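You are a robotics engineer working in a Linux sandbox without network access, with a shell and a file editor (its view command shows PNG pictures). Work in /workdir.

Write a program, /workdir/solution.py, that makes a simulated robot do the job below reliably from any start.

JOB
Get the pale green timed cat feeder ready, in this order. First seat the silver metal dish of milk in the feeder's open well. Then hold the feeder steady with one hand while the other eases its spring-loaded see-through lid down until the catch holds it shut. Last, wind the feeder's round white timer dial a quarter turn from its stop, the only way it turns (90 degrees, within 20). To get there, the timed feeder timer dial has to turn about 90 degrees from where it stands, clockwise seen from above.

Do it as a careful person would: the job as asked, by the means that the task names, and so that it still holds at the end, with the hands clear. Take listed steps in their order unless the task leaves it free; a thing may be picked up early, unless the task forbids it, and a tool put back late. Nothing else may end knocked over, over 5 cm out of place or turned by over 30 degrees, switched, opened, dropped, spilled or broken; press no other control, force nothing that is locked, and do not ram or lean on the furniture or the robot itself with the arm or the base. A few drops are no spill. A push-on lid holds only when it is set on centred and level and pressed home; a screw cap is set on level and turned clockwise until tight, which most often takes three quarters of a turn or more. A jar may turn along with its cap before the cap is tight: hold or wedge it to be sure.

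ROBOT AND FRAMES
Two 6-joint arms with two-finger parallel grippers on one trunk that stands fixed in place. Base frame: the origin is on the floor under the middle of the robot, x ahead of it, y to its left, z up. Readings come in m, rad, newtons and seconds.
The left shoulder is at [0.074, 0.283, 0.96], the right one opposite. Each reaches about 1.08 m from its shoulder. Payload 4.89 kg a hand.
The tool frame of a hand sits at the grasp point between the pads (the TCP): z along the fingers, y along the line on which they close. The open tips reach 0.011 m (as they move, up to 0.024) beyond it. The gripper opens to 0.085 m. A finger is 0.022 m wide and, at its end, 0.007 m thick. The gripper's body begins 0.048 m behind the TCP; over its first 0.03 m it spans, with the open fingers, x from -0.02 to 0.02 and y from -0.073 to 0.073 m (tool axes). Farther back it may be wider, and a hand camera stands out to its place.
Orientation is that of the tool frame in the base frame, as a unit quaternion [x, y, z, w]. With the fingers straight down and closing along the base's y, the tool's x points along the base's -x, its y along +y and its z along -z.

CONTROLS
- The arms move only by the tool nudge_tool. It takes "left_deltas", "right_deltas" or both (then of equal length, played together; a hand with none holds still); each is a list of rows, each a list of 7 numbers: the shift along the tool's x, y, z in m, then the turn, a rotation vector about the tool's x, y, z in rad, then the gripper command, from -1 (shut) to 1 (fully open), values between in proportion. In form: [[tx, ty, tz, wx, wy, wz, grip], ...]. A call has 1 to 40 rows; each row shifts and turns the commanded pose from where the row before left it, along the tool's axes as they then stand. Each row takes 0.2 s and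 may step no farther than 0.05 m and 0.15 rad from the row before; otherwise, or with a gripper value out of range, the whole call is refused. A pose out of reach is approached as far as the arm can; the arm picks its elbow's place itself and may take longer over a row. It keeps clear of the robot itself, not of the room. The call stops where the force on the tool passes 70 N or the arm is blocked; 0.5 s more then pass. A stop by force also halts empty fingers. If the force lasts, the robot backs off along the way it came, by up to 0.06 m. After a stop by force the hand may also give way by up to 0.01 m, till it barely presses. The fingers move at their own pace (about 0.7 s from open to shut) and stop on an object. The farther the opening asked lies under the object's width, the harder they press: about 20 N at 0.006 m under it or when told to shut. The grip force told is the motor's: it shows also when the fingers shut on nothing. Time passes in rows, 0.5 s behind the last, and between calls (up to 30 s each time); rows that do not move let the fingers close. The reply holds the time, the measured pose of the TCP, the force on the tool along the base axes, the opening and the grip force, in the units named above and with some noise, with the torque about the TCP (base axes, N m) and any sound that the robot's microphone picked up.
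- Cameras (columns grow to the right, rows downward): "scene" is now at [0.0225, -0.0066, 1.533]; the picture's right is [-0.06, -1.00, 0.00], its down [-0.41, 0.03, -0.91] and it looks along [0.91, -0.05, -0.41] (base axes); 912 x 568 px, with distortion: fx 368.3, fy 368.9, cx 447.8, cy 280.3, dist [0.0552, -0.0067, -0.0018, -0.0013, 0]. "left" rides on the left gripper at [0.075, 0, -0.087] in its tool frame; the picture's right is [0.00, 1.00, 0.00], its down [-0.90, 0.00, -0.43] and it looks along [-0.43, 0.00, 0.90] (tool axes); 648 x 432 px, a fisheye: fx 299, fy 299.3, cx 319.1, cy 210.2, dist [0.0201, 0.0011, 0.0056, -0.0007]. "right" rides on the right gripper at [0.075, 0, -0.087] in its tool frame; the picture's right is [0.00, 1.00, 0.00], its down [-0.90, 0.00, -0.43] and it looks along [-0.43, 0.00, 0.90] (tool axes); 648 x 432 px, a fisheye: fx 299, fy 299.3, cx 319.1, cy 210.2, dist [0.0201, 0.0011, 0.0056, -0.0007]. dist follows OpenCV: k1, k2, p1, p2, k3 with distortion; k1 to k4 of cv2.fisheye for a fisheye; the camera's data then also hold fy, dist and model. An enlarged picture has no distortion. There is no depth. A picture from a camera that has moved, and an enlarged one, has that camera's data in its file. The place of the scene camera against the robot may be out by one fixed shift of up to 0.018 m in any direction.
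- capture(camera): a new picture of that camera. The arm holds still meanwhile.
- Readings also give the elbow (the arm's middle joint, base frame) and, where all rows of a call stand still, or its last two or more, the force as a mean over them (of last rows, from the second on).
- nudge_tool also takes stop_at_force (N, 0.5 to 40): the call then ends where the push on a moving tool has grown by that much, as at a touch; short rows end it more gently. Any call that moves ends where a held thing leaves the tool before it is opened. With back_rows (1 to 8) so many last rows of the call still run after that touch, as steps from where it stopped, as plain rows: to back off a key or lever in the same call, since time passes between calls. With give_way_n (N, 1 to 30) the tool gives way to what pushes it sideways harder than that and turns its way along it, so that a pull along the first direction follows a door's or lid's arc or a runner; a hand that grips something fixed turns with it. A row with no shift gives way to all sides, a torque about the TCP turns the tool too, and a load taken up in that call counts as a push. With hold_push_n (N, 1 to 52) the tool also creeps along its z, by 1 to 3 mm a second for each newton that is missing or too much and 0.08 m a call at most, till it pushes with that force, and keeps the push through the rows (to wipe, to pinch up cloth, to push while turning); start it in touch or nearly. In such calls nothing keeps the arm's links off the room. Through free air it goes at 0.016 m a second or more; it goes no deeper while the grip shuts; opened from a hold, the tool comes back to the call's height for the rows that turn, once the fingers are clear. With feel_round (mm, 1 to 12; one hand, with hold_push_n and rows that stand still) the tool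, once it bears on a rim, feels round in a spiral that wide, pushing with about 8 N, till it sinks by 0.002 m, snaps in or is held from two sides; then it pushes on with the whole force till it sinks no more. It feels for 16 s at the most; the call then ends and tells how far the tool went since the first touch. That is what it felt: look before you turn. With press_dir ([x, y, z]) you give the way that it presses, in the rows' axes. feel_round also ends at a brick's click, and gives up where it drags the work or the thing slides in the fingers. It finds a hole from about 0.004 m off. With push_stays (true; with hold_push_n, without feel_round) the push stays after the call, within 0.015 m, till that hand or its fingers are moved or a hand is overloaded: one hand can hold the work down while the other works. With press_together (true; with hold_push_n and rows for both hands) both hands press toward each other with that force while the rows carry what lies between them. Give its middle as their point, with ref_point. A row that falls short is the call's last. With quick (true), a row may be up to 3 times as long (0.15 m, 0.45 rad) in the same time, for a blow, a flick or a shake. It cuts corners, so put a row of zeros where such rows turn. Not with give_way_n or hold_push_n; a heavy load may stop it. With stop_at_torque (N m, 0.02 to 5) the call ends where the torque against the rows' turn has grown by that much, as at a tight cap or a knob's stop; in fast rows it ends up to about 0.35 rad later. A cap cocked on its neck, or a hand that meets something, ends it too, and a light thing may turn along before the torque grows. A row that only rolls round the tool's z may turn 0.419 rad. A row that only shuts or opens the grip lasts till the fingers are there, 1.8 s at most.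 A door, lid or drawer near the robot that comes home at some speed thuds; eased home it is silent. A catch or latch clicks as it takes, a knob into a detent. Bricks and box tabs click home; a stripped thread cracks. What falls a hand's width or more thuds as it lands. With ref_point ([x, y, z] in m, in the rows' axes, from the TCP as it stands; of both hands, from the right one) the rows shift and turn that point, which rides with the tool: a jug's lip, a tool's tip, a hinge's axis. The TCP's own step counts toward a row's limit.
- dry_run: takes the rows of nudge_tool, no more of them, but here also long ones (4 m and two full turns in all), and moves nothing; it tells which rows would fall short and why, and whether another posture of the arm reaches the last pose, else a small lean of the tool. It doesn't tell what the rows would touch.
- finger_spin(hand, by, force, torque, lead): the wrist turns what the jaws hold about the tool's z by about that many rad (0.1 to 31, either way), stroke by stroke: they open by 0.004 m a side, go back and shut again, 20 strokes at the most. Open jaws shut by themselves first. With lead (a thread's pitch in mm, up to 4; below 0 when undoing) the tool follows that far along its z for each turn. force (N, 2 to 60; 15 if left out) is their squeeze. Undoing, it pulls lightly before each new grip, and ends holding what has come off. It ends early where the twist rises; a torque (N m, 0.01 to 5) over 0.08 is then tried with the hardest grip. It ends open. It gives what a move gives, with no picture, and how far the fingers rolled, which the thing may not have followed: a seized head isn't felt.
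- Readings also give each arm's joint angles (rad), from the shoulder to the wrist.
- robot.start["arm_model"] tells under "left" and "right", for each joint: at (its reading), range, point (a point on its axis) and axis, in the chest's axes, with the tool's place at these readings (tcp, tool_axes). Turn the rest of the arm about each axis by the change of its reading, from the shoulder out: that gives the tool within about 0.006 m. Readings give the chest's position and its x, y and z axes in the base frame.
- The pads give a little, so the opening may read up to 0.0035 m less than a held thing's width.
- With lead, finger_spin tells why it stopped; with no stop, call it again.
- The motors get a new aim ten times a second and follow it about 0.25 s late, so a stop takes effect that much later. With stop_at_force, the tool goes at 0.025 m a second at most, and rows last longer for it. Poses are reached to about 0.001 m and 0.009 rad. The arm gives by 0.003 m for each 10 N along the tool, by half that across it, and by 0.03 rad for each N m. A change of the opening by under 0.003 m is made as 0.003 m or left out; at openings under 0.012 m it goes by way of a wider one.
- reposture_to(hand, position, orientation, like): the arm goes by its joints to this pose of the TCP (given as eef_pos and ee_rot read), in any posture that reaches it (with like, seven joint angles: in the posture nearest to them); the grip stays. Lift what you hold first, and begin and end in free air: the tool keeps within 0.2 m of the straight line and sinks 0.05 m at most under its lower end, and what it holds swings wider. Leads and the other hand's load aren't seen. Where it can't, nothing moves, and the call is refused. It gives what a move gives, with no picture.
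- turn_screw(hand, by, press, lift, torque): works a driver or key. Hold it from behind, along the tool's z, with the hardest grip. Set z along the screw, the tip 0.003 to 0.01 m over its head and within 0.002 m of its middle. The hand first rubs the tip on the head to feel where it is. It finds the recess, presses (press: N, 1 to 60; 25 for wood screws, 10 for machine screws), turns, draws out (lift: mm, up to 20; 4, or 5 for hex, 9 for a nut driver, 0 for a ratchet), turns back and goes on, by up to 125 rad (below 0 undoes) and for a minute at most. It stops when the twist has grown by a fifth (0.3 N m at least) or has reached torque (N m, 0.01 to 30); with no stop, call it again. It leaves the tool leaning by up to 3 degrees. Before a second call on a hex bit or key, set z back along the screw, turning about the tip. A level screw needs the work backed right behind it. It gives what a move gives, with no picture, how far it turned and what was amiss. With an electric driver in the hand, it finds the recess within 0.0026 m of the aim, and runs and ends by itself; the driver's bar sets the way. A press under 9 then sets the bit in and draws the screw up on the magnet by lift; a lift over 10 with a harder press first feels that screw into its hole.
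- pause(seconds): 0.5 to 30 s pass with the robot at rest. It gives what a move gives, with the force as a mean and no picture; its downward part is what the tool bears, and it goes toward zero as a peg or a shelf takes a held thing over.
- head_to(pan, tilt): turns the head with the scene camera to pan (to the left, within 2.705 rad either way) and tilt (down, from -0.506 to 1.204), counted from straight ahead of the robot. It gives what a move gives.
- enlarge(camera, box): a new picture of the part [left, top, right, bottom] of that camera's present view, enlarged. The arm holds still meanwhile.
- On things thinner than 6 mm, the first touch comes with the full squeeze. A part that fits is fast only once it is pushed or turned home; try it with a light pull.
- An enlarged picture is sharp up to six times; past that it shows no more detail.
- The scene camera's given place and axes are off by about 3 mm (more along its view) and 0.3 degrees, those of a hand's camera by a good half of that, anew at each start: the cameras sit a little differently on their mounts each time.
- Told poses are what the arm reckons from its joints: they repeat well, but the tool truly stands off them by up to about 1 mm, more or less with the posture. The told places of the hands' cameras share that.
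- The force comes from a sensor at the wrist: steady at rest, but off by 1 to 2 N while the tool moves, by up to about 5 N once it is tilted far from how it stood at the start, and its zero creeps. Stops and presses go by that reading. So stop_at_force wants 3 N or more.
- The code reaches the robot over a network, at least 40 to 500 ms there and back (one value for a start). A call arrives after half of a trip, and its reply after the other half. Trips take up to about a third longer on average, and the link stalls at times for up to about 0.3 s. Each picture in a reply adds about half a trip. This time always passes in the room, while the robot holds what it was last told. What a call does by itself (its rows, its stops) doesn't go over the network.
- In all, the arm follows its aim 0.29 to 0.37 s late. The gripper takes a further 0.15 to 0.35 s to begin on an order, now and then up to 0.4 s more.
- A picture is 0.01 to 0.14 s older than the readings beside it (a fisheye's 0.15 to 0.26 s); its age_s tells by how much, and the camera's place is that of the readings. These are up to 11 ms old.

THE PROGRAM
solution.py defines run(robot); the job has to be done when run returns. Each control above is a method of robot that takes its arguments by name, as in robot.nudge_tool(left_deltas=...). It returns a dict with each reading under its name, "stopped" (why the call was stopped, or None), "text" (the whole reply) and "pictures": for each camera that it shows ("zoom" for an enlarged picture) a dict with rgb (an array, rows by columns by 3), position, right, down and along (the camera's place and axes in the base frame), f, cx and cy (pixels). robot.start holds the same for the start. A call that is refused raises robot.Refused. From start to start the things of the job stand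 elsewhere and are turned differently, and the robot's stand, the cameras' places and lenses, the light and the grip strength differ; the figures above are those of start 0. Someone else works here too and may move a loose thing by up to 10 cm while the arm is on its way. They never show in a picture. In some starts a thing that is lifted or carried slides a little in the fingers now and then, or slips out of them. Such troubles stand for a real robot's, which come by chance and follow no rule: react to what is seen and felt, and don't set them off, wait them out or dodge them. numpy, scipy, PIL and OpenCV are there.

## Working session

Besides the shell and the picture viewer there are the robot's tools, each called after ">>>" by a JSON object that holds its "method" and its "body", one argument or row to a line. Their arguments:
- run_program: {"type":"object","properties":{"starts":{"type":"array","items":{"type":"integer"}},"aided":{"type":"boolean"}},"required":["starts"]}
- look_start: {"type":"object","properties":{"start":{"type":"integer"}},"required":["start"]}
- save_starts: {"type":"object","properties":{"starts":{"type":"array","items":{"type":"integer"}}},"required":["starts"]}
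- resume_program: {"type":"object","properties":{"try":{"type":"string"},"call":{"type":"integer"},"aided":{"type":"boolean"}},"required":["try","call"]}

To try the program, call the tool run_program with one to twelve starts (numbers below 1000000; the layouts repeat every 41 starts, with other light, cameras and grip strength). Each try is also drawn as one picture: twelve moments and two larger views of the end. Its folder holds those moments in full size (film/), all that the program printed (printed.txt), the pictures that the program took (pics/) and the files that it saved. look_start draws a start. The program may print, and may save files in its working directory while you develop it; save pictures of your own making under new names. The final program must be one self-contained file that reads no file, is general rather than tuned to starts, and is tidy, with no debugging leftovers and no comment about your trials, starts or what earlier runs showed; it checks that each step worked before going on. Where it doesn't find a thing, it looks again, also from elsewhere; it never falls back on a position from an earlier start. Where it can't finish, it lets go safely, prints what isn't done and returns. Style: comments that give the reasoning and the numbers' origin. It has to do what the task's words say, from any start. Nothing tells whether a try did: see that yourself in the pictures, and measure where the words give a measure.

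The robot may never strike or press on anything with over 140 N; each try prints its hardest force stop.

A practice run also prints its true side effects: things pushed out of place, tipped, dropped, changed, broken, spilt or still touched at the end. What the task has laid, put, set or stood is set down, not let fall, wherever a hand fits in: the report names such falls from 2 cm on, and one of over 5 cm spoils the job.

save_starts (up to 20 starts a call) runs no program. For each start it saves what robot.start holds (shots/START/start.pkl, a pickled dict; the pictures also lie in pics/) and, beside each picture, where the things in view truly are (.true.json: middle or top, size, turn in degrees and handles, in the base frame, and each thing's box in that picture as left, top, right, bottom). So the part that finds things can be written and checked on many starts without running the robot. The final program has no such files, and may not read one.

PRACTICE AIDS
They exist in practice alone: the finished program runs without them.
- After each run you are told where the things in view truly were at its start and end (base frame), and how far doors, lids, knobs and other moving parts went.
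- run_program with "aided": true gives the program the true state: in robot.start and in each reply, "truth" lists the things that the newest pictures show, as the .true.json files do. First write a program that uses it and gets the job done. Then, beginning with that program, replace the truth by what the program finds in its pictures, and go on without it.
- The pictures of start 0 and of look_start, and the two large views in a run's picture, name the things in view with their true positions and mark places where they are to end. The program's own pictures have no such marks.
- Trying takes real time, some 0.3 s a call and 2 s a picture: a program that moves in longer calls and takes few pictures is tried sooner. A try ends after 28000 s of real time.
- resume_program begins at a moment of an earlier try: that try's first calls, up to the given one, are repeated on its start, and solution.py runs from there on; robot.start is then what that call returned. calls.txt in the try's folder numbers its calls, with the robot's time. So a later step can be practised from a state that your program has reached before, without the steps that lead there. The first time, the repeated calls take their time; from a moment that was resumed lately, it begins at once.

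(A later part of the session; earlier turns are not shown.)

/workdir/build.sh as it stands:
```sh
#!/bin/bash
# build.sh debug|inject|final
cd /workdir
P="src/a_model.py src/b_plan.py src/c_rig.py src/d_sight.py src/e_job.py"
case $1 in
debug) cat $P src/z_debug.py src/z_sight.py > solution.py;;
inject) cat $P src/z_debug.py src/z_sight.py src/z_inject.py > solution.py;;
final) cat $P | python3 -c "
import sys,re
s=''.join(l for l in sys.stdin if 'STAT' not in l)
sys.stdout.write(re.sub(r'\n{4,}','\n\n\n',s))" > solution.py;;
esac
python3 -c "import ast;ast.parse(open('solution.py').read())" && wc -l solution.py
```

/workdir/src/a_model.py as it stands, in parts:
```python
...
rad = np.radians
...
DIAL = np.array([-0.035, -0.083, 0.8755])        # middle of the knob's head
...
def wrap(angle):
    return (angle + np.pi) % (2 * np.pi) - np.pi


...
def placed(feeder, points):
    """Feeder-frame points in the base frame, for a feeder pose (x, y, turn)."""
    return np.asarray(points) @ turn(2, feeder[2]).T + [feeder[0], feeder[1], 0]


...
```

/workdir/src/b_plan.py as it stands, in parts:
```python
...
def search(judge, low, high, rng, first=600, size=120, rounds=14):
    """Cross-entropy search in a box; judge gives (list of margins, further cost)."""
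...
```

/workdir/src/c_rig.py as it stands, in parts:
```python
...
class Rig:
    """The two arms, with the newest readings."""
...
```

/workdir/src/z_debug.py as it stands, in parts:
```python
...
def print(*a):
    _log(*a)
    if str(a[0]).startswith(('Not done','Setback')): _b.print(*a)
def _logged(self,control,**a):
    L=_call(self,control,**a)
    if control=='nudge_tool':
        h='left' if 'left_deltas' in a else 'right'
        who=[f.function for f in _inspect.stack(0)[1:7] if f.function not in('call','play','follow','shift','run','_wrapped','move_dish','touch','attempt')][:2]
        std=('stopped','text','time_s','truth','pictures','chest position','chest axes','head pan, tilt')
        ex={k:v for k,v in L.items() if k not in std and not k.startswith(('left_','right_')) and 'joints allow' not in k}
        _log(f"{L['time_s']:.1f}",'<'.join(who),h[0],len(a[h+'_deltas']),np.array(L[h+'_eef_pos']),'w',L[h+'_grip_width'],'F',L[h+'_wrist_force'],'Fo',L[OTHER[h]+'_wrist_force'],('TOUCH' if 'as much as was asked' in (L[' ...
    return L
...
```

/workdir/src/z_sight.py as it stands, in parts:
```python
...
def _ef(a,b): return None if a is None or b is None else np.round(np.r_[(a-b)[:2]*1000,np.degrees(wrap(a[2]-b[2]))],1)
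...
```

>>> {"method": "run_program", "body": {
  "starts": [24,25,26,27,28,29,30,31,32,33,35,36]
}}

```text
start 24: the program ran to its end; ended at 126 s after 50 calls; force stops 0; side effects: none; picture: runs/026_start24/film.png
truly, at the start (base frame, m): feeder dish middle [0.895, -0.009, 0.838], turned -90.0 degrees; timed feeder well top [0.901, 0.235, 0.811], turned -82.0 degrees; timed feeder middle [0.861, 0.229, 0.83], turned -82.0 degrees; timed feeder lid middle [1.001, 0.249, 0.942], turned to 105.0 degrees (shut 0.0, open 105.0); timed feeder timer dial middle [0.774, 0.251, 0.872], turned to 0.0 degrees (shut 0.0, open 240.0); food scale tare button middle [0.791, -0.064, 0.819], slid to -0.0 (shut 0.0, open 0.002)
truly, at the end (base frame, m): feeder dish middle [0.893, 0.233, 0.831], turned -88.0 degrees; timed feeder well top [0.898, 0.235, 0.811], turned -81.0 degrees; timed feeder middle [0.858, 0.228, 0.83], turned -81.0 degrees; timed feeder lid middle [0.899, 0.234, 0.865], turned to -0.0 degrees (shut 0.0, open 105.0); timed feeder timer dial middle [0.771, 0.25, 0.872], turned to 90.6 degrees (shut 0.0, open 240.0); timed feeder catch key middle [0.787, 0.167, 0.863], slid to -0.0 (shut 0.0, open 0.002); food scale middle [0.877, -0.009, 0.809], turned -90.0 degrees; food scale tare button middle [0.791, -0.064, 0.819], slid to -0.0 (shut 0.0, open 0.002)
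truly, parts that move: timed feeder lid turns from 0 (shut) to 105 (open) degrees: 105 at the start, -0 to 105 on the way, -0 at the end; timed feeder timer dial turns from 0 (shut) to 240 (open) degrees: 0 at the start, 0 to 101.1 on the way, 90.6 at the end; food scale tare button slides from 0 (shut) to 2 (open) mm: -0 at the start, -0 to -0 on the way, -0 at the end; timed feeder catch key slides from 0 (shut) to 2 (open) mm: -0 at the start, -0 to -0 on the way, -0 at the end; left cat cabinet door turns from 0 (shut) to 105 (open) degrees: 0 at the start, 0 to 0 on the way, 0 at the end

start 25: the program ran to its end; ended at 131 s after 49 calls; force stops 0; side effects: none; picture: runs/026_start25/film.png
truly, at the start (base frame, m): feeder dish middle [0.885, -0.15, 0.838], turned -90.0 degrees; timed feeder well top [0.883, 0.162, 0.811], turned 18.0 degrees; timed feeder middle [0.895, 0.124, 0.83], turned 18.0 degrees; timed feeder lid middle [0.853, 0.259, 0.942], turned to 105.0 degrees (shut 0.0, open 105.0); timed feeder timer dial middle [0.887, 0.034, 0.872], turned to 0.0 degrees (shut 0.0, open 240.0); food scale tare button middle [0.781, -0.205, 0.819], slid to -0.0 (shut 0.0, open 0.002)
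truly, at the end (base frame, m): feeder dish middle [0.882, 0.158, 0.831], turned -88.0 degrees; timed feeder well top [0.882, 0.158, 0.811], turned 17.0 degrees; timed feeder middle [0.894, 0.12, 0.83], turned 17.0 degrees; timed feeder lid middle [0.882, 0.16, 0.865], turned to -0.0 degrees (shut 0.0, open 105.0); timed feeder timer dial middle [0.884, 0.03, 0.872], turned to 91.9 degrees (shut 0.0, open 240.0); timed feeder catch key middle [0.965, 0.058, 0.863], slid to -0.0 (shut 0.0, open 0.002); food scale middle [0.867, -0.15, 0.809], turned -90.0 degrees; kibble jar middle [1.037, -0.1, 0.87], turned -90.0 degrees; food scale tare button middle [0.781, -0.205, 0.819], slid to -0.0 (shut 0.0, open 0.002); food bowl middle [0.827, -0.36, 0.821], turned -90.0 degrees; water jug middle [1.067, -0.33, 0.872], turned -90.0 degrees
truly, parts that move: timed feeder lid turns from 0 (shut) to 105 (open) degrees: 105 at the start, -0 to 105 on the way, -0 at the end; timed feeder timer dial turns from 0 (shut) to 240 (open) degrees: 0 at the start, 0 to 99.2 on the way, 91.9 at the end; food scale tare button slides from 0 (shut) to 2 (open) mm: -0 at the start, -0 to -0 on the way, -0 at the end; timed feeder catch key slides from 0 (shut) to 2 (open) mm: -0 at the start, -0 to -0 on the way, -0 at the end; spinning cat toy arm turns from 0 (shut) to 360 (open) degrees: 0 at the start, 0 to 0 on the way, 0 at the end; spinning cat toy power switch turns from 0 (shut) to 24 (open) degrees: -0 at the start, -0 to -0 on the way, -0 at the end

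start 26: the program ran to its end; ended at 119 s after 50 calls; force stops 0; side effects: none; picture: runs/026_start26/film.png
truly, at the start (base frame, m): feeder dish middle [0.895, -0.071, 0.838], turned -90.0 degrees; timed feeder middle [0.909, 0.145, 0.83], turned 79.0 degrees; timed feeder lid middle [0.77, 0.172, 0.942], turned to 105.0 degrees (shut 0.0, open 105.0); timed feeder timer dial middle [0.984, 0.095, 0.872], turned to 0.0 degrees (shut 0.0, open 240.0)
truly, at the end (base frame, m): feeder dish middle [0.87, 0.153, 0.831], turned -89.0 degrees; timed feeder well top [0.869, 0.154, 0.811], turned 80.0 degrees; timed feeder middle [0.909, 0.147, 0.83], turned 80.0 degrees; timed feeder lid middle [0.868, 0.155, 0.865], turned to -0.0 degrees (shut 0.0, open 105.0); timed feeder timer dial middle [0.984, 0.098, 0.872], turned to 93.0 degrees (shut 0.0, open 240.0); timed feeder catch key middle [0.996, 0.183, 0.863], slid to -0.0 (shut 0.0, open 0.002); food scale middle [0.877, -0.071, 0.809], turned -90.0 degrees; kibble jar middle [1.087, -0.1, 0.87], turned -90.0 degrees; food scale tare button middle [0.791, -0.126, 0.819], slid to -0.0 (shut 0.0, open 0.002); water jug middle [1.077, -0.252, 0.872], turned -90.0 degrees; food bowl middle [0.837, -0.281, 0.821], turned -90.0 degrees
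truly, parts that move: timed feeder lid turns from 0 (shut) to 105 (open) degrees: 105 at the start, -0 to 105 on the way, -0 at the end; timed feeder timer dial turns from 0 (shut) to 240 (open) degrees: 0 at the start, 0 to 100.1 on the way, 93 at the end; timed feeder catch key slides from 0 (shut) to 2 (open) mm: -0 at the start, -0 to -0 on the way, -0 at the end; food scale tare button slides from 0 (shut) to 2 (open) mm: -0 at the start, -0 to -0 on the way, -0 at the end; left cat cabinet door turns from 0 (shut) to 105 (open) degrees: 0 at the start, 0 to 0 on the way, 0 at the end

start 27: the program ran to its end; ended at 138 s after 48 calls; force stops 0; side effects: none; picture: runs/026_start27/film.png
truly, at the start (base frame, m): feeder dish middle [0.799, -0.1, 0.838], turned -90.0 degrees; timed feeder well top [0.741, 0.176, 0.811], turned 179.0 degrees; timed feeder middle [0.742, 0.216, 0.83], turned 179.0 degrees; timed feeder lid middle [0.738, 0.074, 0.942], turned to 105.0 degrees (shut 0.0, open 105.0); timed feeder timer dial middle [0.779, 0.298, 0.872], turned to 0.0 degrees (shut 0.0, open 240.0); timed feeder catch key middle [0.694, 0.297, 0.863], slid to -0.0 (shut 0.0, open 0.002)
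truly, at the end (base frame, m): feeder dish middle [0.74, 0.175, 0.831], turned -100.0 degrees; timed feeder well top [0.739, 0.175, 0.811], turned 180.0 degrees; timed feeder middle [0.739, 0.215, 0.83], turned 180.0 degrees; timed feeder lid middle [0.738, 0.174, 0.865], turned to -0.0 degrees (shut 0.0, open 105.0); timed feeder timer dial middle [0.775, 0.298, 0.872], turned to 93.4 degrees (shut 0.0, open 240.0); timed feeder catch key middle [0.69, 0.296, 0.863], slid to -0.0 (shut 0.0, open 0.002); cat basket middle [0.915, 0.665, 0.947], turned -90.0 degrees; food scale middle [0.781, -0.1, 0.809], turned -90.0 degrees
truly, parts that move: timed feeder lid turns from 0 (shut) to 105 (open) degrees: 105 at the start, -0 to 105 on the way, -0 at the end; timed feeder timer dial turns from 0 (shut) to 240 (open) degrees: 0 at the start, 0 to 101.1 on the way, 93.4 at the end; timed feeder catch key slides from 0 (shut) to 2 (open) mm: -0 at the start, -0 to -0 on the way, -0 at the end; food scale tare button slides from 0 (shut) to 2 (open) mm: -0 at the start, -0 to -0 on the way, -0 at the end; left cat cabinet door turns from 0 (shut) to 105 (open) degrees: 0 at the start, 0 to 0 on the way, 0 at the end

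start 28: the program ran to its end; ended at 132 s after 49 calls; force stops 0; side effects: none; picture: runs/026_start28/film.png
truly, at the start (base frame, m): feeder dish middle [0.795, -0.137, 0.838], turned -90.0 degrees; timed feeder well top [0.869, 0.064, 0.811], turned -100.0 degrees; timed feeder middle [0.83, 0.071, 0.83], turned -100.0 degrees; timed feeder lid middle [0.969, 0.045, 0.942], turned to 105.0 degrees (shut 0.0, open 105.0); timed feeder timer dial middle [0.755, 0.12, 0.872], turned to 0.0 degrees (shut 0.0, open 240.0)
truly, at the end (base frame, m): feeder dish middle [0.867, 0.066, 0.831], turned -96.0 degrees; timed feeder well top [0.867, 0.064, 0.811], turned -100.0 degrees; timed feeder middle [0.828, 0.071, 0.83], turned -100.0 degrees; timed feeder lid middle [0.869, 0.063, 0.865], turned to -0.0 degrees (shut 0.0, open 105.0); timed feeder timer dial middle [0.753, 0.121, 0.872], turned to 92.2 degrees (shut 0.0, open 240.0); timed feeder catch key middle [0.74, 0.037, 0.863], slid to -0.0 (shut 0.0, open 0.002); food scale middle [0.777, -0.137, 0.809], turned -90.0 degrees; food scale tare button middle [0.691, -0.192, 0.819], slid to -0.0 (shut 0.0, open 0.002); kibble jar middle [0.987, -0.15, 0.87], turned -90.0 degrees; food bowl middle [0.737, -0.347, 0.821], turned -90.0 degrees
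truly, parts that move: timed feeder lid turns from 0 (shut) to 105 (open) degrees: 105 at the start, -0 to 105 on the way, -0 at the end; timed feeder timer dial turns from 0 (shut) to 240 (open) degrees: 0 at the start, 0 to 99.8 on the way, 92.2 at the end; timed feeder catch key slides from 0 (shut) to 2 (open) mm: -0 at the start, -0 to -0 on the way, -0 at the end; food scale tare button slides from 0 (shut) to 2 (open) mm: -0 at the start, -0 to -0 on the way, -0 at the end

start 29: the program ran to its end; ended at 134 s after 50 calls; force stops 0; side effects: none; picture: runs/026_start29/film.png
truly, at the start (base frame, m): feeder dish middle [0.795, -0.092, 0.838], turned -90.0 degrees; timed feeder well top [0.921, 0.197, 0.811], turned -8.0 degrees; timed feeder middle [0.916, 0.157, 0.83], turned -8.0 degrees; timed feeder lid middle [0.936, 0.297, 0.942], turned to 105.0 degrees (shut 0.0, open 105.0); timed feeder timer dial middle [0.87, 0.079, 0.872], turned to 0.0 degrees (shut 0.0, open 240.0); food scale tare button middle [0.691, -0.147, 0.819], slid to -0.0 (shut 0.0, open 0.002); food bowl middle [0.737, -0.302, 0.821], turned -90.0 degrees; food scale middle [0.777, -0.092, 0.809], turned -90.0 degrees
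truly, at the end (base frame, m): feeder dish middle [0.92, 0.198, 0.831], turned -86.0 degrees; timed feeder well top [0.92, 0.196, 0.811], turned -8.0 degrees; timed feeder middle [0.915, 0.156, 0.83], turned -8.0 degrees; timed feeder lid middle [0.921, 0.197, 0.865], turned to -0.0 degrees (shut 0.0, open 105.0); timed feeder timer dial middle [0.869, 0.079, 0.872], turned to 92.2 degrees (shut 0.0, open 240.0); timed feeder catch key middle [0.953, 0.07, 0.863], slid to -0.0 (shut 0.0, open 0.002); food scale middle [0.777, -0.092, 0.809], turned -90.0 degrees; kibble jar middle [0.987, -0.1, 0.87], turned -90.0 degrees; food scale tare button middle [0.691, -0.147, 0.819], slid to -0.0 (shut 0.0, open 0.002); water jug middle [0.977, -0.272, 0.872], turned -90.0 degrees; food bowl middle [0.737, -0.302, 0.821], turned -90.0 degrees
truly, parts that move: timed feeder lid turns from 0 (shut) to 105 (open) degrees: 105 at the start, -0 to 105 on the way, -0 at the end; timed feeder timer dial turns from 0 (shut) to 240 (open) degrees: 0 at the start, 0 to 99.9 on the way, 92.2 at the end; food scale tare button slides from 0 (shut) to 2 (open) mm: -0 at the start, -0 to -0 on the way, -0 at the end; timed feeder catch key slides from 0 (shut) to 2 (open) mm: -0 at the start, -0 to -0 on the way, -0 at the end

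start 30: the program ran to its end; ended at 114 s after 48 calls; force stops 0; side effects: none; picture: runs/026_start30/film.png
truly, at the start (base frame, m): feeder dish middle [0.845, -0.02, 0.838], turned -90.0 degrees; timed feeder well top [0.765, 0.216, 0.811], turned 105.0 degrees; timed feeder middle [0.804, 0.227, 0.83], turned 105.0 degrees; timed feeder lid middle [0.667, 0.19, 0.942], turned to 105.0 degrees (shut 0.0, open 105.0); timed feeder timer dial middle [0.893, 0.215, 0.872], turned to 0.0 degrees (shut 0.0, open 240.0); timed feeder catch key middle [0.868, 0.296, 0.863], slid to -0.0 (shut 0.0, open 0.002); food scale tare button middle [0.741, -0.075, 0.819], slid to -0.0 (shut 0.0, open 0.002)
truly, at the end (base frame, m): feeder dish middle [0.77, 0.211, 0.831], turned -99.0 degrees; timed feeder well top [0.771, 0.214, 0.811], turned 105.0 degrees; timed feeder middle [0.81, 0.224, 0.83], turned 105.0 degrees; timed feeder lid middle [0.77, 0.215, 0.865], turned to -0.0 degrees (shut 0.0, open 105.0); timed feeder timer dial middle [0.899, 0.212, 0.872], turned to 92.9 degrees (shut 0.0, open 240.0); timed feeder catch key middle [0.875, 0.293, 0.863], slid to -0.0 (shut 0.0, open 0.002); food scale middle [0.827, -0.02, 0.809], turned -90.0 degrees; kibble jar middle [1.037, -0.05, 0.87], turned -90.0 degrees; food scale tare button middle [0.741, -0.075, 0.819], slid to -0.0 (shut 0.0, open 0.002); cat basket middle [0.915, 0.665, 0.947], turned -90.0 degrees
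truly, parts that move: timed feeder lid turns from 0 (shut) to 105 (open) degrees: 105 at the start, -0 to 105 on the way, -0 at the end; timed feeder timer dial turns from 0 (shut) to 240 (open) degrees: 0 at the start, 0 to 99.1 on the way, 92.9 at the end; timed feeder catch key slides from 0 (shut) to 2 (open) mm: -0 at the start, -0 to -0 on the way, -0 at the end; food scale tare button slides from 0 (shut) to 2 (open) mm: -0 at the start, -0 to -0 on the way, -0 at the end

start 31: the program ran to its end; ended at 125 s after 48 calls; force stops 0; side effects: none; picture: runs/026_start31/film.png
truly, at the start (base frame, m): feeder dish middle [0.845, -0.086, 0.838], turned -90.0 degrees; timed feeder well top [0.942, 0.132, 0.811], turned -132.0 degrees; timed feeder middle [0.912, 0.159, 0.83], turned -132.0 degrees; timed feeder lid middle [1.017, 0.064, 0.942], turned to 105.0 degrees (shut 0.0, open 105.0); timed feeder timer dial middle [0.874, 0.24, 0.872], turned to 0.0 degrees (shut 0.0, open 240.0); timed feeder catch key middle [0.819, 0.175, 0.863], slid to -0.0 (shut 0.0, open 0.002)
truly, at the end (base frame, m): feeder dish middle [0.94, 0.137, 0.831], turned -86.0 degrees; timed feeder well top [0.941, 0.133, 0.811], turned -133.0 degrees; timed feeder middle [0.911, 0.16, 0.83], turned -133.0 degrees; timed feeder lid middle [0.941, 0.132, 0.865], turned to -0.0 degrees (shut 0.0, open 105.0); timed feeder timer dial middle [0.874, 0.242, 0.872], turned to 92.5 degrees (shut 0.0, open 240.0); timed feeder catch key middle [0.819, 0.178, 0.863], slid to -0.0 (shut 0.0, open 0.002); food scale middle [0.827, -0.086, 0.809], turned -90.0 degrees; cat basket middle [0.915, 0.615, 0.947], turned -90.0 degrees; kibble jar middle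 [1.037, -0.1, 0.87], turned -90.0 degrees; food scale tare button middle [0.741, -0.141, 0.819], slid to -0.0 (shut 0.0, open 0.002)
truly, parts that move: timed feeder lid turns from 0 (shut) to 105 (open) degrees: 105 at the start, -0 to 105 on the way, -0 at the end; timed feeder timer dial turns from 0 (shut) to 240 (open) degrees: 0 at the start, 0 to 99.7 on the way, 92.5 at the end; timed feeder catch key slides from 0 (shut) to 2 (open) mm: -0 at the start, -0 to -0 on the way, -0 at the end; food scale tare button slides from 0 (shut) to 2 (open) mm: -0 at the start, -0 to -0 on the way, -0 at the end

start 32: the program ran to its end; ended at 133 s after 48 calls; force stops 0; side effects: none; picture: runs/026_start32/film.png
truly, at the start (base frame, m): feeder dish middle [0.895, -0.072, 0.838], turned -90.0 degrees; timed feeder well top [0.806, 0.186, 0.811], turned 96.0 degrees; timed feeder middle [0.846, 0.19, 0.83], turned 96.0 degrees; timed feeder lid middle [0.705, 0.176, 0.942], turned to 105.0 degrees (shut 0.0, open 105.0); timed feeder timer dial middle [0.932, 0.164, 0.872], turned to 0.0 degrees (shut 0.0, open 240.0); food scale tare button middle [0.791, -0.127, 0.819], slid to -0.0 (shut 0.0, open 0.002)
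truly, at the end (base frame, m): feeder dish middle [0.808, 0.186, 0.831], turned -134.0 degrees; timed feeder well top [0.806, 0.185, 0.811], turned 96.0 degrees; timed feeder middle [0.845, 0.189, 0.83], turned 96.0 degrees; timed feeder lid middle [0.804, 0.186, 0.865], turned to -0.0 degrees (shut 0.0, open 105.0); timed feeder timer dial middle [0.932, 0.163, 0.872], turned to 91.7 degrees (shut 0.0, open 240.0); timed feeder catch key middle [0.92, 0.247, 0.863], slid to -0.0 (shut 0.0, open 0.002); food scale middle [0.877, -0.072, 0.809], turned -90.0 degrees; food scale tare button middle [0.791, -0.127, 0.819], slid to -0.0 (shut 0.0, open 0.002); kibble jar middle [1.087, -0.1, 0.87], turned -90.0 degrees; cat basket middle [0.965, 0.615, 0.947], turned -90.0 degrees
truly, parts that move: timed feeder lid turns from 0 (shut) to 105 (open) degrees: 105 at the start, -0 to 105 on the way, -0 at the end; timed feeder timer dial turns from 0 (shut) to 240 (open) degrees: 0 at the start, 0 to 99.8 on the way, 91.7 at the end; food scale tare button slides from 0 (shut) to 2 (open) mm: -0 at the start, -0 to -0 on the way, -0 at the end; timed feeder catch key slides from 0 (shut) to 2 (open) mm: -0 at the start, -0 to -0 on the way, -0 at the end

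start 33: the program ran to its end; ended at 129 s after 49 calls; force stops 0; side effects: none; picture: runs/026_start33/film.png
truly, at the start (base frame, m): feeder dish middle [0.845, -0.245, 0.838], turned -90.0 degrees; timed feeder well top [0.795, 0.087, 0.811], turned 82.0 degrees; timed feeder middle [0.835, 0.082, 0.83], turned 82.0 degrees; timed feeder lid middle [0.695, 0.101, 0.942], turned to 105.0 degrees (shut 0.0, open 105.0); timed feeder timer dial middle [0.913, 0.036, 0.872], turned to 0.0 degrees (shut 0.0, open 240.0); food scale tare button middle [0.741, -0.3, 0.819], slid to -0.0 (shut 0.0, open 0.002); food scale middle [0.827, -0.245, 0.809], turned -90.0 degrees
truly, at the end (base frame, m): feeder dish middle [0.796, 0.081, 0.831], turned -50.0 degrees; timed feeder well top [0.795, 0.081, 0.811], turned 79.0 degrees; timed feeder middle [0.834, 0.073, 0.83], turned 79.0 degrees; timed feeder lid middle [0.794, 0.082, 0.865], turned to -0.0 degrees (shut 0.0, open 105.0); timed feeder timer dial middle [0.91, 0.024, 0.872], turned to 92.2 degrees (shut 0.0, open 240.0); timed feeder catch key middle [0.922, 0.108, 0.863], slid to -0.0 (shut 0.0, open 0.002); kibble jar middle [1.037, -0.15, 0.87], turned -90.0 degrees; food scale middle [0.827, -0.245, 0.809], turned -90.0 degrees; food scale tare button middle [0.741, -0.3, 0.819], slid to -0.0 (shut 0.0, open 0.002)
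truly, parts that move: timed feeder lid turns from 0 (shut) to 105 (open) degrees: 105 at the start, -0 to 105 on the way, -0 at the end; timed feeder timer dial turns from 0 (shut) to 240 (open) degrees: 0 at the start, 0 to 99.2 on the way, 92.2 at the end; food scale tare button slides from 0 (shut) to 2 (open) mm: -0 at the start, -0 to -0 on the way, -0 at the end; timed feeder catch key slides from 0 (shut) to 2 (open) mm: -0 at the start, -0 to -0 on the way, -0 at the end; spinning cat toy arm turns from 0 (shut) to 360 (open) degrees: 0 at the start, 0 to 0 on the way, 0 at the end; spinning cat toy power switch turns from 0 (shut) to 24 (open) degrees: -0 at the start, -0 to -0 on the way, -0 at the end; left cat cabinet door turns from 0 (shut) to 105 (open) degrees: 0 at the start, 0 to 0 on the way, 0 at the end

start 35: the program ran to its end; ended at 128 s after 52 calls; force stops 0; side effects: none; picture: runs/026_start35/film.png
truly, at the start (base frame, m): feeder dish middle [0.894, -0.1, 0.838], turned -90.0 degrees; timed feeder well top [0.866, 0.18, 0.811], turned 114.0 degrees; timed feeder middle [0.903, 0.196, 0.83], turned 114.0 degrees; timed feeder lid middle [0.773, 0.139, 0.942], turned to 105.0 degrees (shut 0.0, open 105.0); timed feeder timer dial middle [0.993, 0.197, 0.872], turned to 0.0 degrees (shut 0.0, open 240.0)
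truly, at the end (base frame, m): feeder dish middle [0.864, 0.173, 0.831], turned 139.0 degrees; timed feeder well top [0.865, 0.176, 0.811], turned 112.0 degrees; timed feeder middle [0.902, 0.191, 0.83], turned 112.0 degrees; timed feeder lid middle [0.863, 0.176, 0.865], turned to -0.0 degrees (shut 0.0, open 105.0); timed feeder timer dial middle [0.992, 0.189, 0.872], turned to 92.5 degrees (shut 0.0, open 240.0); timed feeder catch key middle [0.958, 0.267, 0.863], slid to -0.0 (shut 0.0, open 0.002); kibble jar middle [1.037, -0.05, 0.87], turned -90.0 degrees; food scale middle [0.876, -0.1, 0.809], turned -90.0 degrees; food scale tare button middle [0.79, -0.155, 0.819], slid to -0.0 (shut 0.0, open 0.002)
truly, parts that move: timed feeder lid turns from 0 (shut) to 105 (open) degrees: 105 at the start, -0 to 105 on the way, -0 at the end; timed feeder timer dial turns from 0 (shut) to 240 (open) degrees: 0 at the start, 0 to 99.4 on the way, 92.5 at the end; timed feeder catch key slides from 0 (shut) to 2 (open) mm: -0 at the start, -0 to -0 on the way, -0 at the end; food scale tare button slides from 0 (shut) to 2 (open) mm: -0 at the start, -0 to -0 on the way, -0 at the end; spinning cat toy power switch turns from 0 (shut) to 24 (open) degrees: -0 at the start, -0 to -0 on the way, -0 at the end

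start 36: the program ran to its end; ended at 127 s after 50 calls; force stops 0; side effects: none; picture: runs/026_start36/film.png
truly, at the start (base frame, m): feeder dish middle [0.745, -0.15, 0.838], turned -90.0 degrees; timed feeder well top [0.8, 0.187, 0.811], turned -24.0 degrees; timed feeder middle [0.784, 0.15, 0.83], turned -24.0 degrees; timed feeder lid middle [0.841, 0.279, 0.942], turned to 105.0 degrees (shut 0.0, open 105.0); timed feeder timer dial middle [0.719, 0.088, 0.872], turned to 0.0 degrees (shut 0.0, open 240.0); food scale tare button middle [0.641, -0.205, 0.819], slid to -0.0 (shut 0.0, open 0.002); food scale middle [0.727, -0.15, 0.809], turned -90.0 degrees; food bowl middle [0.687, -0.36, 0.821], turned -90.0 degrees
truly, at the end (base frame, m): feeder dish middle [0.8, 0.186, 0.831], turned -90.0 degrees; timed feeder well top [0.8, 0.187, 0.811], turned -24.0 degrees; timed feeder middle [0.783, 0.151, 0.83], turned -24.0 degrees; timed feeder lid middle [0.801, 0.188, 0.865], turned to -0.0 degrees (shut 0.0, open 105.0); timed feeder timer dial middle [0.718, 0.089, 0.872], turned to 91.5 degrees (shut 0.0, open 240.0); timed feeder catch key middle [0.796, 0.057, 0.863], slid to -0.0 (shut 0.0, open 0.002); food scale middle [0.727, -0.15, 0.809], turned -90.0 degrees; food scale tare button middle [0.641, -0.205, 0.819], slid to -0.0 (shut 0.0, open 0.002); kibble jar middle [0.987, -0.1, 0.87], turned -90.0 degrees; food bowl middle [0.687, -0.36, 0.821], turned -90.0 degrees
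truly, parts that move: timed feeder lid turns from 0 (shut) to 105 (open) degrees: 105 at the start, -0 to 105 on the way, -0 at the end; timed feeder timer dial turns from 0 (shut) to 240 (open) degrees: 0 at the start, 0 to 99 on the way, 91.5 at the end; food scale tare button slides from 0 (shut) to 2 (open) mm: -0 at the start, -0 to -0 on the way, -0 at the end; timed feeder catch key slides from 0 (shut) to 2 (open) mm: -0 at the start, -0 to -0 on the way, -0 at the end
```

View /workdir/runs/026_start33/film.png

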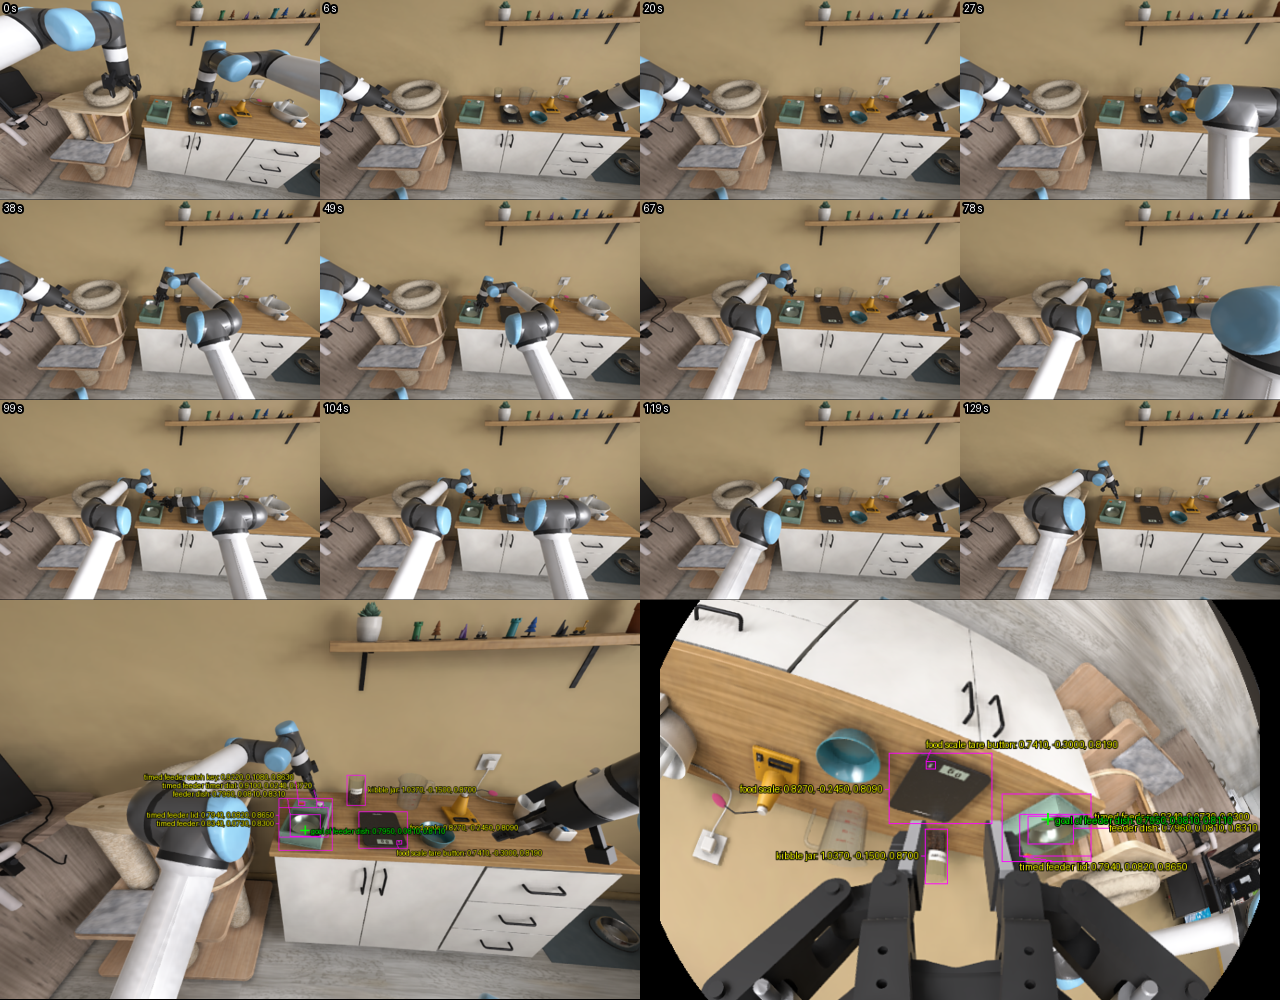

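```bash
cd /workdir; cat >> src/z_sight.py <<'EOF'
_call2=Rig.call; _lastf=[None]
def _watch(self,control,**a):
    L=_call2(self,control,**a)
    for t in L.get('truth') or []:
        if t['name']=='timed feeder':
            f=np.array([*t['centre'][:2],rad(t['yaw'])])
            if _lastf[0] is not None and np.abs(_ef(f,_lastf[0])).max()>0.5: print('   FEEDER SHIFT',_ef(f,_lastf[0]))
            _lastf[0]=f
    return L
Rig.call=_watch
EOF
sed -i "s/'run','_wrapped',/'run','_wrapped','_watch',/; s/_inspect.stack(0)\[1:7\]/_inspect.stack(0)[1:8]/" src/z_debug.py; ./build.sh debug
```

```text
1518 solution.py
```

>>> {"method": "run_program", "body": {
  "starts": [33,30],
  "aided": true
}}

```text
start 33: the program ran to its end; ended at 131 s after 49 calls; force stops 0; side effects: none; picture: runs/027_start33/film.png
truly, at the start (base frame, m): feeder dish middle [0.845, -0.245, 0.838], turned -90.0 degrees; timed feeder well top [0.795, 0.087, 0.811], turned 82.0 degrees; timed feeder middle [0.835, 0.082, 0.83], turned 82.0 degrees; timed feeder lid middle [0.695, 0.101, 0.942], turned to 105.0 degrees (shut 0.0, open 105.0); timed feeder timer dial middle [0.913, 0.036, 0.872], turned to 0.0 degrees (shut 0.0, open 240.0); food scale tare button middle [0.741, -0.3, 0.819], slid to -0.0 (shut 0.0, open 0.002); food scale middle [0.827, -0.245, 0.809], turned -90.0 degrees
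truly, at the end (base frame, m): feeder dish middle [0.796, 0.084, 0.831], turned -49.0 degrees; timed feeder well top [0.794, 0.083, 0.811], turned 80.0 degrees; timed feeder middle [0.833, 0.076, 0.83], turned 80.0 degrees; timed feeder lid middle [0.793, 0.084, 0.865], turned to -0.0 degrees (shut 0.0, open 105.0); timed feeder timer dial middle [0.909, 0.026, 0.872], turned to 91.2 degrees (shut 0.0, open 240.0); timed feeder catch key middle [0.921, 0.11, 0.863], slid to -0.0 (shut 0.0, open 0.002); kibble jar middle [1.037, -0.15, 0.87], turned -90.0 degrees; food scale middle [0.827, -0.245, 0.809], turned -90.0 degrees; food scale tare button middle [0.741, -0.3, 0.819], slid to -0.0 (shut 0.0, open 0.002)
truly, parts that move: timed feeder lid turns from 0 (shut) to 105 (open) degrees: 105 at the start, -0 to 105 on the way, -0 at the end; timed feeder timer dial turns from 0 (shut) to 240 (open) degrees: 0 at the start, 0 to 98.3 on the way, 91.2 at the end; food scale tare button slides from 0 (shut) to 2 (open) mm: -0 at the start, -0 to -0 on the way, -0 at the end; timed feeder catch key slides from 0 (shut) to 2 (open) mm: -0 at the start, -0 to -0 on the way, -0 at the end; spinning cat toy arm turns from 0 (shut) to 360 (open) degrees: 0 at the start, 0 to 0 on the way, 0 at the end; spinning cat toy power switch turns from 0 (shut) to 24 (open) degrees: -0 at the start, -0 to -0 on the way, -0 at the end; left cat cabinet door turns from 0 (shut) to 105 (open) degrees: 0 at the start, 0 to 0 on the way, 0 at the end

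start 30: the program ran to its end; ended at 115 s after 49 calls; force stops 0; side effects: none; picture: runs/027_start30/film.png
truly, at the start (base frame, m): feeder dish middle [0.845, -0.02, 0.838], turned -90.0 degrees; timed feeder well top [0.765, 0.216, 0.811], turned 105.0 degrees; timed feeder middle [0.804, 0.227, 0.83], turned 105.0 degrees; timed feeder lid middle [0.667, 0.19, 0.942], turned to 105.0 degrees (shut 0.0, open 105.0); timed feeder timer dial middle [0.893, 0.215, 0.872], turned to 0.0 degrees (shut 0.0, open 240.0); timed feeder catch key middle [0.868, 0.296, 0.863], slid to -0.0 (shut 0.0, open 0.002); food scale tare button middle [0.741, -0.075, 0.819], slid to -0.0 (shut 0.0, open 0.002)
truly, at the end (base frame, m): feeder dish middle [0.771, 0.212, 0.831], turned -100.0 degrees; timed feeder well top [0.772, 0.215, 0.811], turned 105.0 degrees; timed feeder middle [0.81, 0.225, 0.83], turned 105.0 degrees; timed feeder lid middle [0.77, 0.215, 0.865], turned to -0.0 degrees (shut 0.0, open 105.0); timed feeder timer dial middle [0.9, 0.212, 0.872], turned to 92.6 degrees (shut 0.0, open 240.0); timed feeder catch key middle [0.875, 0.294, 0.863], slid to -0.0 (shut 0.0, open 0.002); food scale middle [0.827, -0.02, 0.809], turned -90.0 degrees; kibble jar middle [1.037, -0.05, 0.87], turned -90.0 degrees; food scale tare button middle [0.741, -0.075, 0.819], slid to -0.0 (shut 0.0, open 0.002); cat basket middle [0.915, 0.665, 0.947], turned -90.0 degrees
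truly, parts that move: timed feeder lid turns from 0 (shut) to 105 (open) degrees: 105 at the start, -0 to 105 on the way, -0 at the end; timed feeder timer dial turns from 0 (shut) to 240 (open) degrees: 0 at the start, 0 to 99.3 on the way, 92.6 at the end; timed feeder catch key slides from 0 (shut) to 2 (open) mm: -0 at the start, -0 to -0 on the way, -0 at the end; food scale tare button slides from 0 (shut) to 2 (open) mm: -0 at the start, -0 to -0 on the way, -0 at the end
```

```bash
cd /workdir; for s in 33 30; do grep -v "plan" runs/027_start$s/log.txt | sed -n '/lower_dish/,$p' | cut -c1-190; echo; done
```

```text
41.6 lower_dish<bring_dish r 2 [0.826 0.035 0.925] w 0.0035 F [-1.2, -0.7, -1.3] Fo [-0.5, 0.8, 0.6]  
45.4 lower_dish<bring_dish r 14 [0.826 0.035 0.863] w 0.0035 F [-0.8, -0.5, -1.0] Fo [-0.3, 0.6, 0.5]  
48.5 lower_dish<bring_dish r 15 [0.826 0.035 0.851] w 0.0035 F [-0.7, -0.4, 0.7] Fo [-0.3, 0.7, 0.5] TOUCH 
   FEEDER SHIFT [0. 0. 1.]
50.5 set_jaw<release_dish r 1 [0.826 0.035 0.853] w 0.0125 F [-1.6, 1.1, 4.0] Fo [-0.4, 0.3, 0.3]  
52.4 back_off<release_dish r 5 [0.835 0.016 0.917] w 0.0129 F [-0.9, -0.3, 0.2] Fo [-0.4, 0.4, 0.2]  
   SEE feeder 6 right ok [0.835 0.082 1.437] vs belief [0.5 0.5 0.2] vs true [ 0.4 -0.2 -0.7] share 1.00 firm 6.6 n 35
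   SEE dish 7 right ok [0.796 0.089 0.811] vs belief [ 1.5 -0.1  1.1] vs true (array([-1.1,  0.9, -0.1]), 0) tilt [-0.1 -0.2] share 1.00 n 34
60.7 travel<park r 20 [ 0.451 -0.401  1.148] w 0.0129 F [-2.7, -1.9, 0.9] Fo [-0.2, 0.9, 0.5]  
62.8 set_jaw<travel l 1 [0.449 0.398 1.15 ] w 0.0 F [-0.2, 1.0, 0.5] Fo [-2.6, -1.9, 1.1]  
68.7 travel<hold_feeder l 25 [0.947 0.099 0.924] w 0.0 F [-0.7, 0.7, 0.0] Fo [-2.2, -1.3, 1.7]  
   SEE feeder 8 left ok [0.837 0.082 1.442] vs belief [2.  0.5 0.3] vs true [ 2.4  0.4 -0.4] share 0.73 firm 3.4 n 30
71.1 hold_feeder<shut_lid l 4 [0.949 0.101 0.899] w 0.0 F [-0.1, 0.4, -0.1] Fo [-2.0, -1.1, 1.8]  
74.3 hold_feeder<shut_lid l 18 [0.949 0.101 0.886] w 0.0 F [-0.8, 0.2, 0.6] Fo [-2.0, -1.4, 1.9] TOUCH 
76.1 hold_feeder<shut_lid l 5 [0.949 0.101 0.886] w 0.0 F [-1.8, 0.8, 9.1] Fo [-2.0, -1.3, 1.6]  
79.8 travel<ease_lid r 14 [ 0.65  -0.034  1.037] w 0.085 F [-6.0, -4.3, 0.6] Fo [-1.5, 0.1, 7.5]  
83.7 ease_lid<shut_lid r 15 [0.67  0.025 1.006] w 0.085 F [-6.5, -4.5, 0.7] Fo [-1.7, 0.6, 7.9]  
94.1 ease_lid<shut_lid r 40 [ 0.839 -0.005  0.894] w 0.0289 F [-6.4, -4.3, 0.8] Fo [-2.1, 0.8, 7.8]  
98.2 ease_lid<shut_lid r 16 [ 0.84  -0.034  0.894] w 0.0289 F [-5.6, -4.0, 0.6] Fo [-2.0, 0.8, 7.5]  {'heard': 'click'}
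100.7 ease_lid<shut_lid r 8 [0.841 0.002 0.911] w 0.0289 F [-6.4, -5.0, 0.5] Fo [-1.7, 0.3, 7.8]  
104.5 ease_lid<shut_lid r 15 [0.84  0.002 0.897] w 0.0289 F [-5.5, -5.1, 2.5] Fo [-1.5, 0.6, 7.6] TOUCH 
106.2 ease_lid<shut_lid r 4 [0.841 0.003 0.933] w 0.0289 F [-6.1, -4.3, 0.0] Fo [-1.6, 0.7, 7.5]  
111.0 travel<park r 19 [ 0.451 -0.401  1.149] w 0.0289 F [-2.1, -1.2, 1.2] Fo [-1.6, 1.0, 7.8]  
112.7 shut_lid l 4 [0.949 0.101 0.921] w 0.0 F [-0.5, 0.0, -0.5] Fo [-2.1, -1.2, 1.4]  
118.5 travel<take_dial l 18 [0.911 0.034 0.941] w 0.046 F [0.9, -0.1, -0.3] Fo [-2.0, -1.4, 1.5]  
   SEE feeder 9 left ok [0.83  0.079 1.433] vs belief [-7.5 -3.7 -0.5] vs true [-5.1 -3.4 -0.9] share 0.75 firm 2.9 n 40
120.9 take_dial<wind_dial l 4 [0.902 0.03  0.92 ] w 0.046 F [0.9, -0.2, 0.1] Fo [-2.0, -1.4, 1.5]  
123.2 take_dial<wind_dial l 7 [0.903 0.031 0.89 ] w 0.046 F [0.8, -0.6, 0.4] Fo [-2.0, -1.4, 1.4]  
124.9 set_jaw<take_dial l 1 [0.903 0.031 0.89 ] w 0.0277 F [-0.5, 2.6, 0.6] Fo [-2.0, -1.5, 1.4]  
   FEEDER SHIFT [ 0.  0. -1.]
128.6 wind_dial<<module> l 14 [0.905 0.037 0.89 ] w 0.0277 F [1.9, -0.3, 1.5] Fo [-2.1, -1.4, 1.6]  
   FEEDER SHIFT [-2. -6. -2.]
130.9 leave<wind_dial l 5 [0.869 0.054 0.97 ] w 0.046 F [-0.6, 0.5, -0.5] Fo [-2.3, -1.7, 1.0]  

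36.5 lower_dish<bring_dish l 2 [0.788 0.269 0.924] w 0.0029 F [0.2, -0.8, -1.8] Fo [-1.2, -0.2, -0.8]  
39.8 lower_dish<bring_dish l 13 [0.788 0.268 0.864] w 0.0029 F [0.5, -0.7, -1.3] Fo [-1.2, -0.3, -0.7]  
43.0 lower_dish<bring_dish l 15 [0.788 0.269 0.85 ] w 0.0029 F [0.4, -1.4, -0.1] Fo [-1.2, -0.4, -0.5] TOUCH 
44.3 set_jaw<release_dish l 1 [0.788 0.269 0.852] w 0.0125 F [-1.1, -2.2, 4.0] Fo [-1.5, -0.1, -0.5]  
46.0 back_off<release_dish l 5 [0.798 0.288 0.916] w 0.0128 F [0.6, -0.8, -1.2] Fo [-1.5, 0.2, -0.5]  
   SEE feeder 6 left ok [0.805 0.224 1.835] vs belief [ 0.7 -0.8 -0.2] vs true [ 0.7 -3.3  0.1] share 0.77 firm 6.0 n 27
   SEE dish 7 left ok [0.762 0.209 0.809] vs belief [-2.  -2.3  0.8] vs true (array([-1.7, -4.7, -1.7]), 0) tilt [-0.5 -0.1] share 1.00 n 34
51.0 set_jaw<travel l 1 [0.799 0.287 0.916] w 0.0 F [0.4, -0.7, -1.3] Fo [-1.4, -0.1, -0.5]  
55.9 travel<hold_feeder l 16 [0.905 0.287 0.924] w 0.0 F [0.5, 0.1, -0.4] Fo [-1.4, -0.3, -0.1]  
   SEE feeder 8 left ok [0.806 0.224 1.844] vs belief [1.5 0.7 0.5] vs true [ 2.2 -2.7  0.6] share 0.96 firm 7.4 n 55
57.8 hold_feeder<shut_lid l 4 [0.906 0.288 0.899] w 0.0 F [0.0, -0.3, -0.2] Fo [-1.2, -0.2, -0.1]  
60.8 hold_feeder<shut_lid l 18 [0.906 0.289 0.887] w 0.0 F [-0.1, -0.4, 0.6] Fo [-1.4, -0.2, -0.2] TOUCH 
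62.4 hold_feeder<shut_lid l 5 [0.906 0.289 0.887] w 0.0 F [-1.4, -0.4, 8.7] Fo [-1.3, 0.2, 0.0]  
66.5 travel<ease_lid r 16 [0.678 0.054 1.054] w 0.0853 F [-1.5, -0.9, -0.6] Fo [-1.6, 1.2, 6.8]  
70.2 ease_lid<shut_lid r 15 [0.675 0.105 1.006] w 0.0853 F [-1.0, -0.9, -0.1] Fo [-1.6, -0.5, 7.5]  
80.5 ease_lid<shut_lid r 40 [0.844 0.147 0.897] w 0.0331 F [-1.5, -1.3, -0.4] Fo [-1.7, -0.2, 7.2]  
84.0 ease_lid<shut_lid r 14 [0.853 0.124 0.896] w 0.0331 F [-1.6, -0.8, 0.0] Fo [-1.7, -0.5, 8.7]  {'heard': 'click'}
86.3 ease_lid<shut_lid r 8 [0.84  0.156 0.915] w 0.0331 F [-1.4, -1.5, -0.5] Fo [-1.5, -0.8, 8.8]  
90.0 ease_lid<shut_lid r 15 [0.843 0.154 0.896] w 0.0339 F [0.6, -2.9, 5.2] Fo [-1.6, -0.4, 8.7]  
91.5 ease_lid<shut_lid r 4 [0.839 0.158 0.934] w 0.0331 F [-1.6, -1.2, -0.3] Fo [-1.4, -0.4, 8.4]  
96.8 travel<park r 23 [ 0.447 -0.398  1.147] w 0.0331 F [-1.4, -0.4, -0.6] Fo [-1.4, -0.4, 8.2]  
98.3 shut_lid l 4 [0.906 0.288 0.922] w 0.0 F [0.1, -0.1, -0.8] Fo [-1.7, -0.3, -0.5]  
100.0 set_jaw<travel l 1 [0.906 0.289 0.922] w 0.0464 F [0.3, -0.4, -0.8] Fo [-1.5, -0.2, -0.5]  
102.7 travel<take_dial l 6 [0.895 0.214 0.941] w 0.0464 F [-0.2, -0.5, 0.4] Fo [-1.6, -0.4, -0.6]  
   SEE feeder 9 left ok [0.806 0.223 1.84 ] vs belief [-0.5 -1.  -0.2] vs true [ 1.7 -3.6  0.4] share 0.97 firm 16.2 n 63
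104.7 take_dial<wind_dial l 4 [0.895 0.211 0.921] w 0.0464 F [-0.2, 0.1, 0.6] Fo [-1.5, -0.6, -0.5]  
106.7 take_dial<wind_dial l 7 [0.895 0.211 0.891] w 0.0464 F [-0.4, 0.0, 0.3] Fo [-1.6, -0.7, -0.4]  
108.6 set_jaw<take_dial l 1 [0.894 0.211 0.892] w 0.0281 F [-2.1, 0.4, 0.4] Fo [-1.3, -0.5, -0.6]  
   FEEDER SHIFT [2. 0. 0.]
112.1 wind_dial<<module> l 14 [0.896 0.214 0.891] w 0.0281 F [-1.8, 4.2, 1.9] Fo [-1.4, -0.4, -0.3]  
   FEEDER SHIFT [ 4. -2.  0.]
114.6 leave<wind_dial l 5 [0.856 0.222 0.971] w 0.0461 F [0.2, -0.4, -0.2] Fo [-1.5, -0.4, -0.4]  
```

```bash
cd /workdir; cat > fuse.py <<'EOF'
import glob,re,pickle,numpy as np
src=''.join(open(f'src/{n}.py').read() for n in('a_model','b_plan','c_rig','d_sight')); exec(src)
rows=[]
for d in sorted(glob.glob('runs/0[12]*_start*')):
    try: L=open(d+'/log.txt').read().split('\n')
    except: continue
    if any('INJECT' in l for l in L): continue
    seq=[];last=''
    for l in L:
        m=re.search(r'SEE feeder (\d+) (\w+) ok \[(.*?)\] vs belief .* vs true \[(.*?)\] share (\S+) firm (\S+) n (\d+)',l)
        if m and m[2]!='scene':
            p=np.array(m[3].split(),float); e=np.array(m[4].split(),float)
            true=p-np.r_[e[:2]/1000,rad(e[2])]
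            seq.append((p,true,float(m[5]),float(m[6]),int(m[7]),last))
        elif re.match(r'\d',l): last=l.split()[1]
    if len(seq)>=4 and 'dial' in seq[-1][5]: rows.append((d,seq))
print(len(rows))
def err(p,t): return np.linalg.norm((placed(p,DIAL)-placed(t,DIAL))[:2])*1000
def blend(a,b,w): return a+w*np.r_[(b-a)[:2],wrap(b[2]-a[2])]
for w in (1,0.7,0.5,0.4,0.3,0):
    E=[]
    for d,seq in rows:
        b=seq[0][0]
        for s in seq[1:]: b=blend(b,s[0],w)
        E.append(err(b,seq[-1][1]))
    print(w,np.round(np.mean(E),2),np.round(np.sort(E)[-8:],1))
for k in range(-5,0):
    E=[err(seq[k][0],seq[k][1]) for d,seq in rows if len(seq)>=-k]
    print('look',k,np.round(np.mean(E),2),np.round(np.sort(E)[-6:],1))
for d,seq in rows:
    s=seq[-1]
    if err(s[0],s[1])>3: print(d,round(err(s[0],s[1]),1),s[2:5])
EOF
python3 fuse.py
```

```text
27
1 2.49 [3.1 3.5 3.6 3.8 3.9 4.4 4.9 7.4]
0.7 2.0 [2.8 2.9 3.1 3.5 3.6 3.6 3.9 5.2]
0.5 1.88 [2.6 2.7 3.1 3.2 3.2 3.5 3.8 4.1]
0.4 1.88 [2.4 2.5 3.  3.1 3.4 3.4 3.6 3.9]
0.3 1.95 [2.3 2.5 3.  3.1 3.3 3.5 3.7 4.1]
0 2.79 [3.6 3.6 3.7 4.1 4.6 4.7 5.4 6.2]
look -5 2.66 [3.8 3.9 4.2 4.6 5.5 6.5]
look -4 2.58 [3.3 4.  4.5 4.6 5.5 7.2]
look -3 2.55 [3.2 3.7 4.1 5.1 6.7 7.6]
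look -2 1.96 [2.9 2.9 3.3 3.6 4.4 4.6]
look -1 2.49 [3.6 3.8 3.9 4.4 4.9 7.4]
runs/011_start11 3.1 (0.88, 3.6, 45)
runs/011_start4 4.9 (0.94, 11.5, 44)
runs/011_start9 3.8 (1.0, 3.1, 49)
runs/016_start22 4.4 (0.88, 2.1, 45)
runs/021_start50 3.9 (1.0, 2.8, 50)
runs/021_start62 3.6 (0.8, 1.0, 39)
runs/021_start65 3.1 (0.94, 12.7, 50)
runs/025_start91 3.0 (1.0, 2.8, 50)
runs/025_start97 3.0 (1.0, 1.9, 50)
runs/027_start30 3.5 (0.97, 16.2, 63)
runs/027_start33 7.4 (0.75, 2.9, 40)
```

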